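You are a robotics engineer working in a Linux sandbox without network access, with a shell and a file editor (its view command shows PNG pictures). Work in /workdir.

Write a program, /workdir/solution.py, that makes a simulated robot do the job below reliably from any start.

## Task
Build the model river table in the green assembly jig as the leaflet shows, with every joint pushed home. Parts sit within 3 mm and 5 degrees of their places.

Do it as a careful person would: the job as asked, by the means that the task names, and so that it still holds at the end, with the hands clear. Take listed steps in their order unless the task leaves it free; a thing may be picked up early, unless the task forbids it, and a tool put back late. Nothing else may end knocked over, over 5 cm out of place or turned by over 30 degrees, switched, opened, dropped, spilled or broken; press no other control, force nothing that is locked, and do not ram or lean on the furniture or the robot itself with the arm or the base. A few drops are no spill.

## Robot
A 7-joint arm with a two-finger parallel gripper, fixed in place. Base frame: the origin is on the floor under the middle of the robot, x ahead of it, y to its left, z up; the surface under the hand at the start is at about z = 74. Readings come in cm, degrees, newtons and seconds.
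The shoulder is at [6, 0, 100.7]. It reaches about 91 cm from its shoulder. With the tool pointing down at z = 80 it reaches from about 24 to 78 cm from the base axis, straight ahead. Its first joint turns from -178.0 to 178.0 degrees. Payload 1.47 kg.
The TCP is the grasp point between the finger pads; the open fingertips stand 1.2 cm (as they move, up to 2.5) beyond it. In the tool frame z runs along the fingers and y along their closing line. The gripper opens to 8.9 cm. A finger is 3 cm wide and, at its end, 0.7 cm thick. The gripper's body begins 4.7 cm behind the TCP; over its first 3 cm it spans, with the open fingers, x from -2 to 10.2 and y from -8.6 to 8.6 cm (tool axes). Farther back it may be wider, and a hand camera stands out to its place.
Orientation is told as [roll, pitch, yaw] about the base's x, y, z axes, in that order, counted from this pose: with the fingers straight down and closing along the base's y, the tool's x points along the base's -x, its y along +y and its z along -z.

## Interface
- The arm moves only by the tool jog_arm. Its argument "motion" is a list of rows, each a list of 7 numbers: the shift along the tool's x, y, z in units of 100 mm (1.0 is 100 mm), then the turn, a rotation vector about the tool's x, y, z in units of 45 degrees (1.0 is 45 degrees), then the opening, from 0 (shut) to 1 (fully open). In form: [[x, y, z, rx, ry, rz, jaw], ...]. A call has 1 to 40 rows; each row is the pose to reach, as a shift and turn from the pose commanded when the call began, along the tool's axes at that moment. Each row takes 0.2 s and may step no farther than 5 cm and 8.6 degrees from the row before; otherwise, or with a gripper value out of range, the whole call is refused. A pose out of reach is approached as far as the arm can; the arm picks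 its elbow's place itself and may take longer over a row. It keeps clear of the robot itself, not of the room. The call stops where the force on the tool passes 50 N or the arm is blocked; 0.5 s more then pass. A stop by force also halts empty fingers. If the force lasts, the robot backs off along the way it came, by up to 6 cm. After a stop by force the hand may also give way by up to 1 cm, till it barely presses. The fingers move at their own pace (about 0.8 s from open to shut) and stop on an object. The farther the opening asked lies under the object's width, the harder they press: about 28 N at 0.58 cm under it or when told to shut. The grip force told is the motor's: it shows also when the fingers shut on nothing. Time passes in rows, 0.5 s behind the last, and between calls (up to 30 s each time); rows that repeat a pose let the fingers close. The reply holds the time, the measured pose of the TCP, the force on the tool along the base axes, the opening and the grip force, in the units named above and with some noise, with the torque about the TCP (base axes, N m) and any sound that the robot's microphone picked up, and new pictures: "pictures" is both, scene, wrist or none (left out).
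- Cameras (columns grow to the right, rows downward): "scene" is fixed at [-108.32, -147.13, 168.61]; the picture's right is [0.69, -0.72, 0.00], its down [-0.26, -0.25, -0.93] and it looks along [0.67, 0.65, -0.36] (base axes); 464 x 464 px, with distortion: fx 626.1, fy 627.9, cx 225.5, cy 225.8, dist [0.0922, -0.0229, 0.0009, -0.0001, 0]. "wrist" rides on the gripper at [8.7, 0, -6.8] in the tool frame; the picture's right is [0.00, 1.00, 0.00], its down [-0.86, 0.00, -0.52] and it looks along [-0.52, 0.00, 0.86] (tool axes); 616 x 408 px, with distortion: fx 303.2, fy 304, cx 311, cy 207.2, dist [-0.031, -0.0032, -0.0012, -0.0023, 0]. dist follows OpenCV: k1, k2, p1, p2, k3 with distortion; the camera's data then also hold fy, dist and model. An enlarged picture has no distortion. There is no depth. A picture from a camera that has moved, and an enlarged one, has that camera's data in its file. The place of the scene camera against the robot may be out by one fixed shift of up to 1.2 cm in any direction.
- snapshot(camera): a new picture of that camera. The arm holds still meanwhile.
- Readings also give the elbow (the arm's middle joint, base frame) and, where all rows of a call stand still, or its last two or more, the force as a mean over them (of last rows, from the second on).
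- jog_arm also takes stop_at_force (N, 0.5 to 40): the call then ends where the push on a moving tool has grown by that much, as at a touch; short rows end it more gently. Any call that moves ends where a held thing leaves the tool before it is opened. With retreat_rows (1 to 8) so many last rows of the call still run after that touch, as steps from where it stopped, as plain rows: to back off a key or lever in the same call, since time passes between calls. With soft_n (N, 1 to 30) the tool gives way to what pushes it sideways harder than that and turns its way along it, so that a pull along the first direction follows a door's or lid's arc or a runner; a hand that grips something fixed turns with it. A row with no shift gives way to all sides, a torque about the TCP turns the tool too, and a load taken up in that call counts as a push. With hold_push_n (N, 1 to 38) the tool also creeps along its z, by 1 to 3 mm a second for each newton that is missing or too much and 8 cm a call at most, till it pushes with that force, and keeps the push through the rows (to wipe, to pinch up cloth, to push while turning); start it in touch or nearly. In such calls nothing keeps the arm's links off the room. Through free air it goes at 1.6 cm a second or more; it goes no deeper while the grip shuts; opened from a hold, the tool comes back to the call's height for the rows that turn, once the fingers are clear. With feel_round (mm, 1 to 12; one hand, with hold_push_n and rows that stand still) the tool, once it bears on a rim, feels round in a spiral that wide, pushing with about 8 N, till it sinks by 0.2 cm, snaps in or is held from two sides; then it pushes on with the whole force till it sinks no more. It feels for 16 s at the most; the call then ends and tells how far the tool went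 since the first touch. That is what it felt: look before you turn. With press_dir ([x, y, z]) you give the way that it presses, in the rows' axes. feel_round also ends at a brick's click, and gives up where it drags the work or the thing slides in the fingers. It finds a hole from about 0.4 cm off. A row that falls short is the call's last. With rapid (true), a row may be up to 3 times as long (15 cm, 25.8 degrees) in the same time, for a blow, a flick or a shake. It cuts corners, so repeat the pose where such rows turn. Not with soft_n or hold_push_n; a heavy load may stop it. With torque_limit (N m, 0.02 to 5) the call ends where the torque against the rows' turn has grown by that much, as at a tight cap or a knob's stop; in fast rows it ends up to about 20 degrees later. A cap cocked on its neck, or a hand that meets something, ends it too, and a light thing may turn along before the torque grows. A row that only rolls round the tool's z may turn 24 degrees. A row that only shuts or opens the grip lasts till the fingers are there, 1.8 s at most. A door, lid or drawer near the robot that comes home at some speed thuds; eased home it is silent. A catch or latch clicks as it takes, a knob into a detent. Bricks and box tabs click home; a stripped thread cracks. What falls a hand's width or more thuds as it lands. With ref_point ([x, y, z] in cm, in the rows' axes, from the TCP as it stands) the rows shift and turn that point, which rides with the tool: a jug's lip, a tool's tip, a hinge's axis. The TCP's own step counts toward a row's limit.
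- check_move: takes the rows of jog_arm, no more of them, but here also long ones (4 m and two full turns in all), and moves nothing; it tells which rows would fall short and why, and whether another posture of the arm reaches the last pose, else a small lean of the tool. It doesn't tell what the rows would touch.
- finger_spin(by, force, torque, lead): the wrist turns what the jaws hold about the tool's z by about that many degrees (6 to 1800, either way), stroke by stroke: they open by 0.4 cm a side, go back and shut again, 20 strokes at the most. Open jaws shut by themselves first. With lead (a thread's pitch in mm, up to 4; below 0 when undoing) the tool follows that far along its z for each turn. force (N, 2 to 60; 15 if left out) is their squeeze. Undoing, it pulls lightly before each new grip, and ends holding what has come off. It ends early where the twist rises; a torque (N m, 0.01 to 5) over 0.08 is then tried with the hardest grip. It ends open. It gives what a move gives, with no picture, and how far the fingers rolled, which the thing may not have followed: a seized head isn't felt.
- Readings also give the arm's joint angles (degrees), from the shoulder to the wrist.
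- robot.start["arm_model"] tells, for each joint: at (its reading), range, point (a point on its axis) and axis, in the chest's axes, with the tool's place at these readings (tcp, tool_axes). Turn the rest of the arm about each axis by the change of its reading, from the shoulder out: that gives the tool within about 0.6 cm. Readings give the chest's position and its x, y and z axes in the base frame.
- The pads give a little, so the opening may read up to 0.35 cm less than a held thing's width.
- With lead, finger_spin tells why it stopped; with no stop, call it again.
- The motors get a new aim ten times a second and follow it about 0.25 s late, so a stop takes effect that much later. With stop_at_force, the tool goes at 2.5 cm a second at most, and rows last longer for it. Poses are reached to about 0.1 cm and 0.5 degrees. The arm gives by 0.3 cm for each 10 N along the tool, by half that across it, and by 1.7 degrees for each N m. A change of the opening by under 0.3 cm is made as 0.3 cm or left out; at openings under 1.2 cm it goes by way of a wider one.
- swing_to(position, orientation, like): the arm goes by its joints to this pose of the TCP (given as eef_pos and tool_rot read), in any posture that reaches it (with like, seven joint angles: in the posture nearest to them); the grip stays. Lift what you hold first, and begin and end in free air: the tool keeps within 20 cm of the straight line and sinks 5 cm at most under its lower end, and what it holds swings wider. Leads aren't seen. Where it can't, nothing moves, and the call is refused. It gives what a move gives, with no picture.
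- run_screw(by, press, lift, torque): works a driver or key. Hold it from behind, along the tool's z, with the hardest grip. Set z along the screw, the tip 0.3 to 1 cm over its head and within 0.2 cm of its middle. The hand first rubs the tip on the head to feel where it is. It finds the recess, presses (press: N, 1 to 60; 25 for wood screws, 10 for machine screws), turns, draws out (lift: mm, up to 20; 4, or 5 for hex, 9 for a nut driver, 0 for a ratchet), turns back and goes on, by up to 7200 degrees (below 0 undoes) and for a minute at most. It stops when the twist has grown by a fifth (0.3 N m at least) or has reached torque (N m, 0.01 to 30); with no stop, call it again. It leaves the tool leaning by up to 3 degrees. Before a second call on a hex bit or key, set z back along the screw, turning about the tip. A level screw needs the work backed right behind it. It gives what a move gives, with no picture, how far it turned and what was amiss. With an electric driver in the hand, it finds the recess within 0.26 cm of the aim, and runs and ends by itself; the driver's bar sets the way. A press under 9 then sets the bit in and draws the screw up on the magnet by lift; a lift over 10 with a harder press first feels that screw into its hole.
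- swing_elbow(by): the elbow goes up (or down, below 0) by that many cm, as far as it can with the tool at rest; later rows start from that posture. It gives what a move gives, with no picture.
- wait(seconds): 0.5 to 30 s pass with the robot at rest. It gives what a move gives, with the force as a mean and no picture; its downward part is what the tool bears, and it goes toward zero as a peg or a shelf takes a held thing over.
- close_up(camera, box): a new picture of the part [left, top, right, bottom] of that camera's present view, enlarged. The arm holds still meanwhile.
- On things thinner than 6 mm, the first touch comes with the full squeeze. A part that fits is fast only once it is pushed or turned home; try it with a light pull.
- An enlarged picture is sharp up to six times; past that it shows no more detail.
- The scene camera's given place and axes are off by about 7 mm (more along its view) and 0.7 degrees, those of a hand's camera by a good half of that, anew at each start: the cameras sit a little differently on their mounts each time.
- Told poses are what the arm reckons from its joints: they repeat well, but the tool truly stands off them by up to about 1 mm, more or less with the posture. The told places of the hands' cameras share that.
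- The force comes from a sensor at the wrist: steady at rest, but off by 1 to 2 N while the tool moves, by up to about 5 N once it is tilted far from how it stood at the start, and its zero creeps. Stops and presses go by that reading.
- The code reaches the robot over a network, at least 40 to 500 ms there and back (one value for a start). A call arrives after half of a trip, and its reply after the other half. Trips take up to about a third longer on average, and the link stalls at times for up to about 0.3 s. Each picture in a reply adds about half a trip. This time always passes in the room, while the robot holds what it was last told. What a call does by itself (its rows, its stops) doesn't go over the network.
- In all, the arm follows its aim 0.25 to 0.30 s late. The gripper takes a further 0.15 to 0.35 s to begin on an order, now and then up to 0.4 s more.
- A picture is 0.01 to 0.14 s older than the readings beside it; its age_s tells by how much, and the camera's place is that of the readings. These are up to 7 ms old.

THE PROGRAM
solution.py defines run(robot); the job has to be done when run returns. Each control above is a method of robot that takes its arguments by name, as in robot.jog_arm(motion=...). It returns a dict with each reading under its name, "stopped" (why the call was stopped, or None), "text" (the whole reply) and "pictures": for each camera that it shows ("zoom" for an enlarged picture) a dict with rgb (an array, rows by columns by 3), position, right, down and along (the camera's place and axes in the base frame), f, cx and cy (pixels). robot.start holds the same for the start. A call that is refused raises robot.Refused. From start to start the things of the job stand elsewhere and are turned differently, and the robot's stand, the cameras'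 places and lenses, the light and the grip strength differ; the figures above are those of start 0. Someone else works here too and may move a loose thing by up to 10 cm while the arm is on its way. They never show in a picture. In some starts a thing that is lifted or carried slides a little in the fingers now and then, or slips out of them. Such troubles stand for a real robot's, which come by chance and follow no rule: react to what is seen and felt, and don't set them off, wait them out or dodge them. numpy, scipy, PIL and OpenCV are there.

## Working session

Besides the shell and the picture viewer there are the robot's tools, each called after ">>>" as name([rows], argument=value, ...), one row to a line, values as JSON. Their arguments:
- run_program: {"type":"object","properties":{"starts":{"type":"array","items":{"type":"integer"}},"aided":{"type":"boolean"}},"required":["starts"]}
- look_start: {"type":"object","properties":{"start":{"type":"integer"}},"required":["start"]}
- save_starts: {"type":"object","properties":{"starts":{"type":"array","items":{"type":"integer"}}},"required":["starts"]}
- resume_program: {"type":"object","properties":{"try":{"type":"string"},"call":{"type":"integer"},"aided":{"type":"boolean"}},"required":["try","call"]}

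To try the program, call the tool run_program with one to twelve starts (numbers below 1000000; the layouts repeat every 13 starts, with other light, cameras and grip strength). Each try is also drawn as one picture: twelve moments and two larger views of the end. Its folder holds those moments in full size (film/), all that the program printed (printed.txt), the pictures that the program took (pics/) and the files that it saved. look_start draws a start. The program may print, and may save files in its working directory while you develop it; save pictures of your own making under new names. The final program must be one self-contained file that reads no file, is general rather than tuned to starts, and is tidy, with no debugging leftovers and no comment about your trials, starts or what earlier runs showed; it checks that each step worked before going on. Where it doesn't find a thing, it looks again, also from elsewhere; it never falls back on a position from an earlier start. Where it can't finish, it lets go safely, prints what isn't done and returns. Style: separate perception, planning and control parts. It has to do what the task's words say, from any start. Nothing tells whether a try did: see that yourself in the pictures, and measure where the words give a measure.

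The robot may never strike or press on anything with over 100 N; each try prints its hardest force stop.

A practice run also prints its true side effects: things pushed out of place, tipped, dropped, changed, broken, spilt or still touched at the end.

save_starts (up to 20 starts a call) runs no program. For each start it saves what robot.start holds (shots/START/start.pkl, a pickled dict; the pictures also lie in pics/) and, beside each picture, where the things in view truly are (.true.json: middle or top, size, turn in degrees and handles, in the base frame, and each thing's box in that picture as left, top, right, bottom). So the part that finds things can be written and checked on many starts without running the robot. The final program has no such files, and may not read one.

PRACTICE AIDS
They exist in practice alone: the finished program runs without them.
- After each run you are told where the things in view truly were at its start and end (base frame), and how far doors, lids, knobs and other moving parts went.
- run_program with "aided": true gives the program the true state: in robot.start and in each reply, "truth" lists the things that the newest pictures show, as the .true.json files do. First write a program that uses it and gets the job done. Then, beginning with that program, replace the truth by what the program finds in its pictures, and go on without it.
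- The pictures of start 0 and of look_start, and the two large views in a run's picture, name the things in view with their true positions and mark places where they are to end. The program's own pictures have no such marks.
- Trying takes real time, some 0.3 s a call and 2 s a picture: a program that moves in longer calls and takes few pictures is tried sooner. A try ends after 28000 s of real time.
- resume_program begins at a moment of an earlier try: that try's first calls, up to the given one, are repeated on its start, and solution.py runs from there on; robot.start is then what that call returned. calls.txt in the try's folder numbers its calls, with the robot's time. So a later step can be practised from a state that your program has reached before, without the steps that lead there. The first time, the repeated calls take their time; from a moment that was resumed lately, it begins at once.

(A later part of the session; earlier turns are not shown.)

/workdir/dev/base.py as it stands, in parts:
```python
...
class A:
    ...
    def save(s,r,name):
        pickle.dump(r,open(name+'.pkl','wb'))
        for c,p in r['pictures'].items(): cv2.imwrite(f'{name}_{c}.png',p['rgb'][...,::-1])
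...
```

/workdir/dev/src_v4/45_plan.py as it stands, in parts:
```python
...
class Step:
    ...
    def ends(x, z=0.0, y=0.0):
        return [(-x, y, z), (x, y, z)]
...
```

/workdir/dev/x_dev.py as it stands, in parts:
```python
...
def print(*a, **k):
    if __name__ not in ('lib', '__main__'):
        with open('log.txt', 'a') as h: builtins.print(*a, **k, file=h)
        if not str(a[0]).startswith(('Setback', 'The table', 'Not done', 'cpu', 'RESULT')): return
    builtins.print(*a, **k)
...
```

View /workdir/runs/046_start113/film.png

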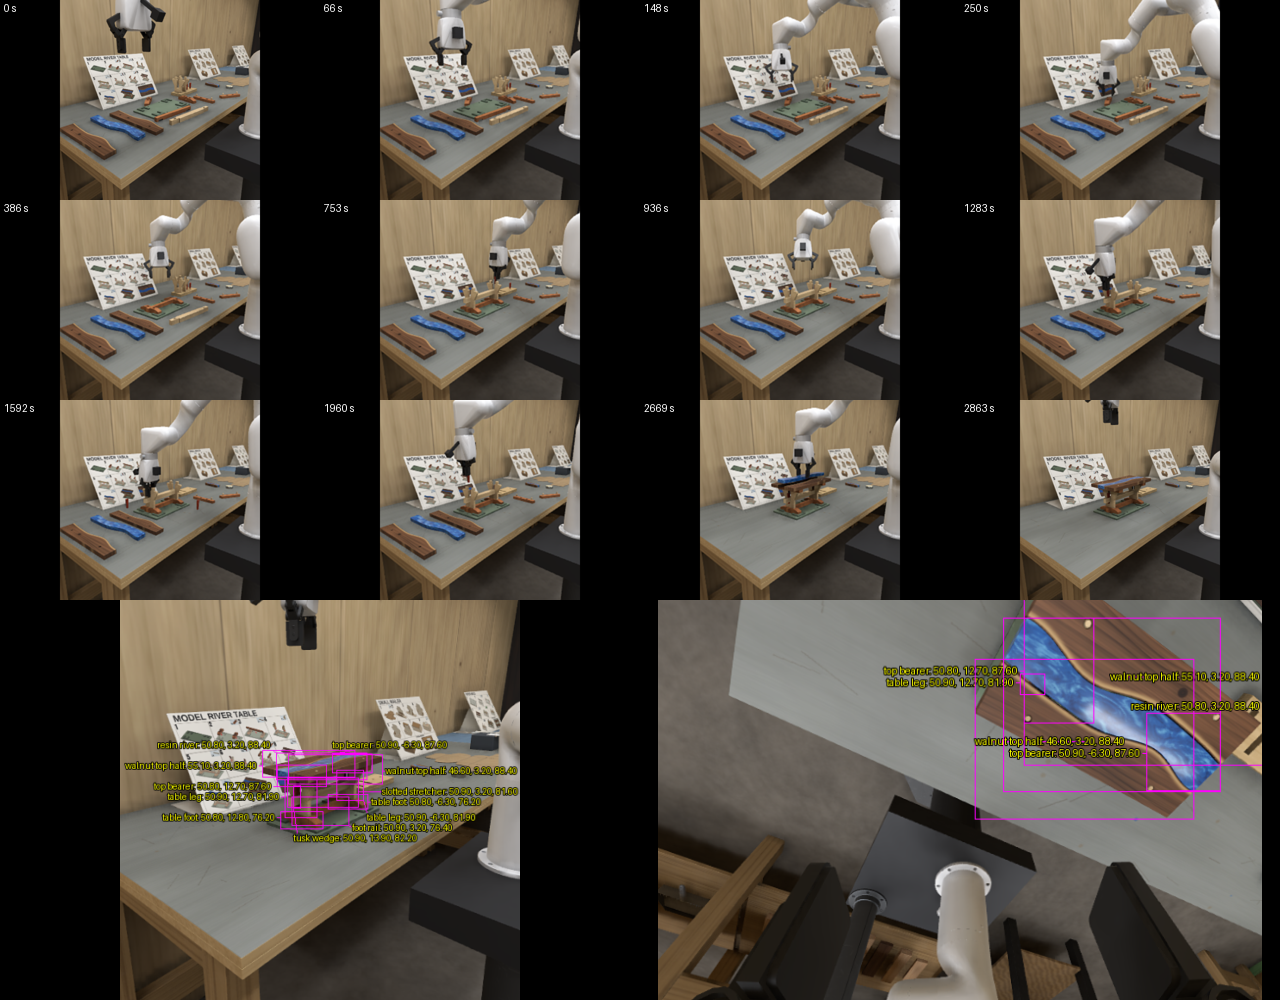

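```bash
cd /workdir; ls runs/046_start113 runs/046_start113/film; cmp solution.py dev/final_v1.py && echo same; tail -5 runs/046_start113/calls.txt | cut -c1-200; python3 -c "
from PIL import Image; print(Image.open('runs/046_start113/film.png').size)"
```

```text
runs/046_start113:
calls.txt
film
film.png
pics
printed.txt
solution.py

runs/046_start113/film:
00_0s.png
01_66s.png
02_148s.png
03_250s.png
04_386s.png
05_753s.png
06_936s.png
07_1283s.png
08_1592s.png
09_1960s.png
10_2669s.png
11_2863s.png
same
1678 2850.8 s jog_arm
1679 2851.5 s close_up
1680 2860.9 s jog_arm
1681 2862.2 s swing_to
1682 2863.3 s jog_arm
(1280, 1000)
```

```bash
cd /workdir; python3 - <<'E'
import glob
from PIL import Image, ImageDraw
rs=sorted(glob.glob('runs/046_*'))
W=Image.new('RGB',(4*400,3*330))
for i,r in enumerate(rs):
    im=Image.open(sorted(glob.glob(r+'/film/*.png'))[-1]).convert('RGB')
    im=im.crop((60,110,400,390)).resize((400,330),Image.LANCZOS)
    ImageDraw.Draw(im).text((4,4),r[-3:],fill=(255,255,0))
    W.paste(im,(i%4*400,i//4*330))
W.save('dev/ends.png')
E
ls runs/046_start113/pics | head -5; ls runs/046_start113/pics | wc -l; cat runs/046_start113/pics/$(ls runs/046_start113/pics | grep json | sed -n 100p) | head -c 600; echo; cat runs/046_start1{08,10,13}/printed.txt
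```

```text
000_scene.json
000_scene.png
000_wrist.json
000_wrist.png
003_wrist.json
1060
{"position": [63.89, 18.78, 97.24], "right": [0.765, -0.644, -0.0008], "down": [-0.3584, -0.4267, 0.8303], "along": [-0.535, -0.6349, -0.5574], "f": 1412.6, "cx": -31.4, "cy": -56.0, "age_s": 0.024}
Setback: the wedge does not go into its joint.
The table is built. The wedges stand +0.01 and +0.08 cm from their height in the leaflet.
Setback: the wedge does not go into its joint.
The table is built. The wedges stand -0.03 and -0.10 cm from their height in the leaflet.
Setback: the wedge does not go into its joint.
The table is built. The wedges stand +0.03 and -0.05 cm from their height in the leaflet.
```

View /workdir/dev/ends.png

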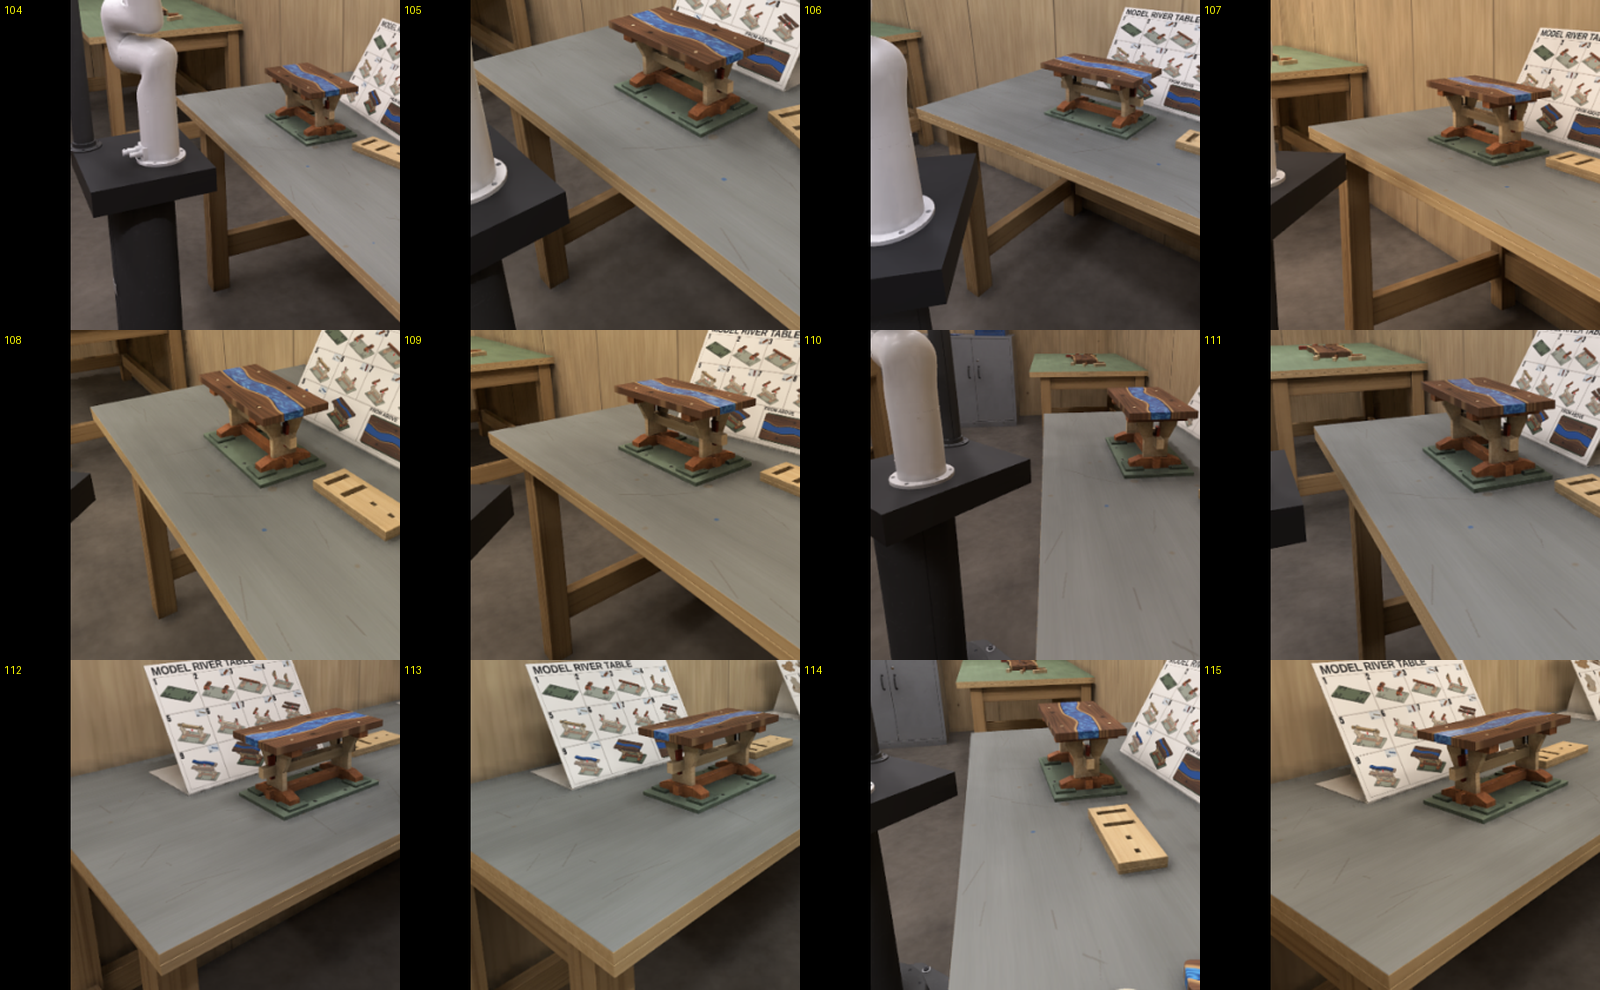

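```bash
cd /workdir && cmp solution.py dev/final_v1.py && echo same && python3 -m py_compile solution.py && wc -l solution.py && grep -nE "open\(|truth|pickle|imwrite|np\.save|np\.load" solution.py | head
```

```text
same
2616 solution.py
```

View /workdir/dev/ends.png

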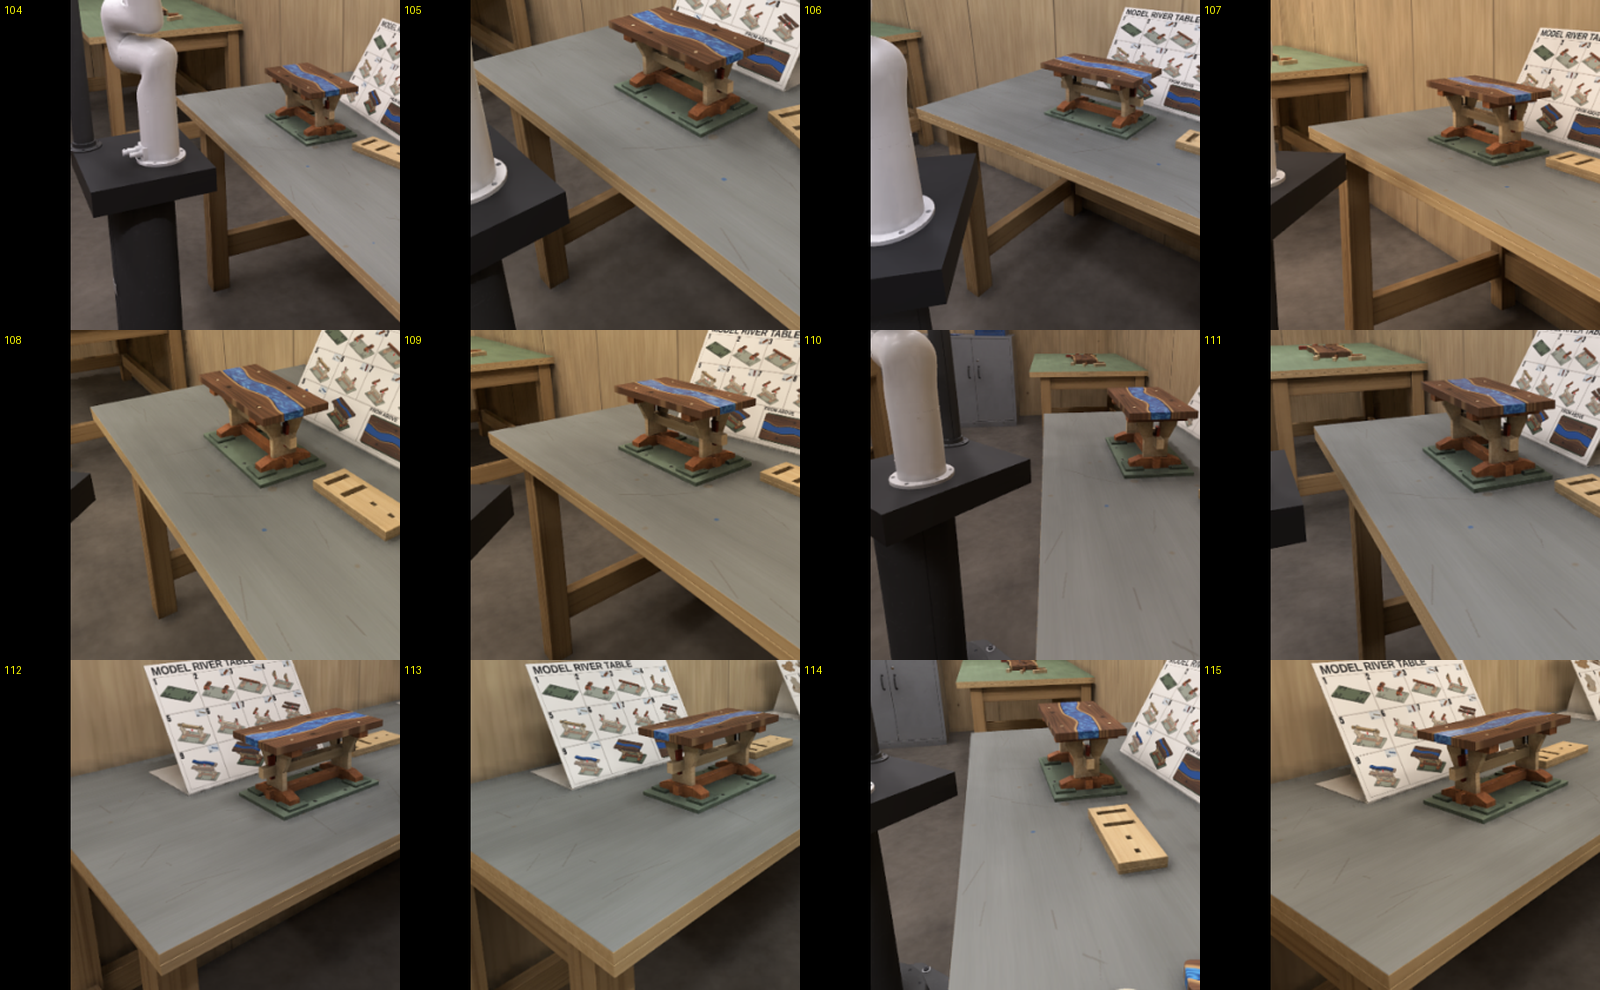

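```bash
cd /workdir && ls -d */ | head -30; ls -d tries/046* runs/046* */046* 2>/dev/null | head -20; find . -maxdepth 3 -type d -name "*114*" | head
```

```text
__pycache__/
dev/
pics/
runs/
shots/
src/
src_039/
start0/
runs/046_start104
runs/046_start104
runs/046_start105
runs/046_start105
runs/046_start106
runs/046_start106
runs/046_start107
runs/046_start107
runs/046_start108
runs/046_start108
runs/046_start109
runs/046_start109
runs/046_start110
runs/046_start110
runs/046_start111
runs/046_start111
runs/046_start112
runs/046_start112
runs/046_start113
runs/046_start113
./runs/046_start114
```

>>> look_start(start=114)

```text
time_s: 0.0
eef_pos: [30.6, 26.63, 99.96]
tool_rot: [0.1, 0.0, 0.0]
contact_force: [0.0, 0.0, 0.0]
wrist_torque: [0.0, 0.0, 0.0]
finger_gap: 8.9
gripper_force: 0.0
joint angles: [46.1, -22.0, 1.0, 133.2, 0.5, 68.7, -133.1]
elbow: [1.7, -4.31, 129.79]
chest position: [0.0, 0.01, 100.71]
chest axes: [[1.0, 0.0, 0.0], [0.0, 1.0, 0.0], [0.0, 0.0, 1.0]]
pictures: runs/047_start114/pics/000_scene.png, runs/047_start114/pics/000_wrist.png
```

View /workdir/runs/047_start114/pics/000_scene.png

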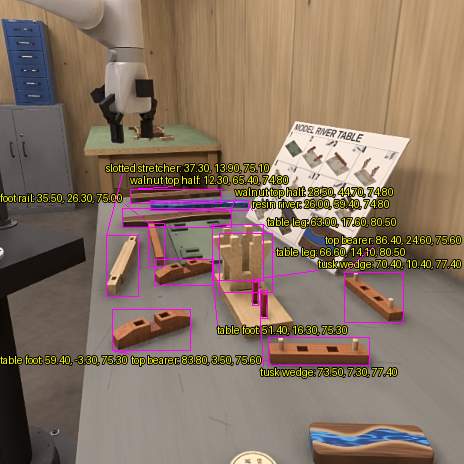

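```bash
cd /workdir && ls runs/046_start114 runs/046_start114/film; cat runs/046_start114/printed.txt | tail -30
```

```text
runs/046_start114:
calls.txt
film
film.png
pics
printed.txt
solution.py

runs/046_start114/film:
00_0s.png
01_52s.png
02_118s.png
03_169s.png
04_259s.png
05_363s.png
06_555s.png
07_761s.png
08_941s.png
09_1100s.png
10_1358s.png
11_1574s.png
The table is built. The wedges stand -0.01 and +0.06 cm from their height in the leaflet.
```

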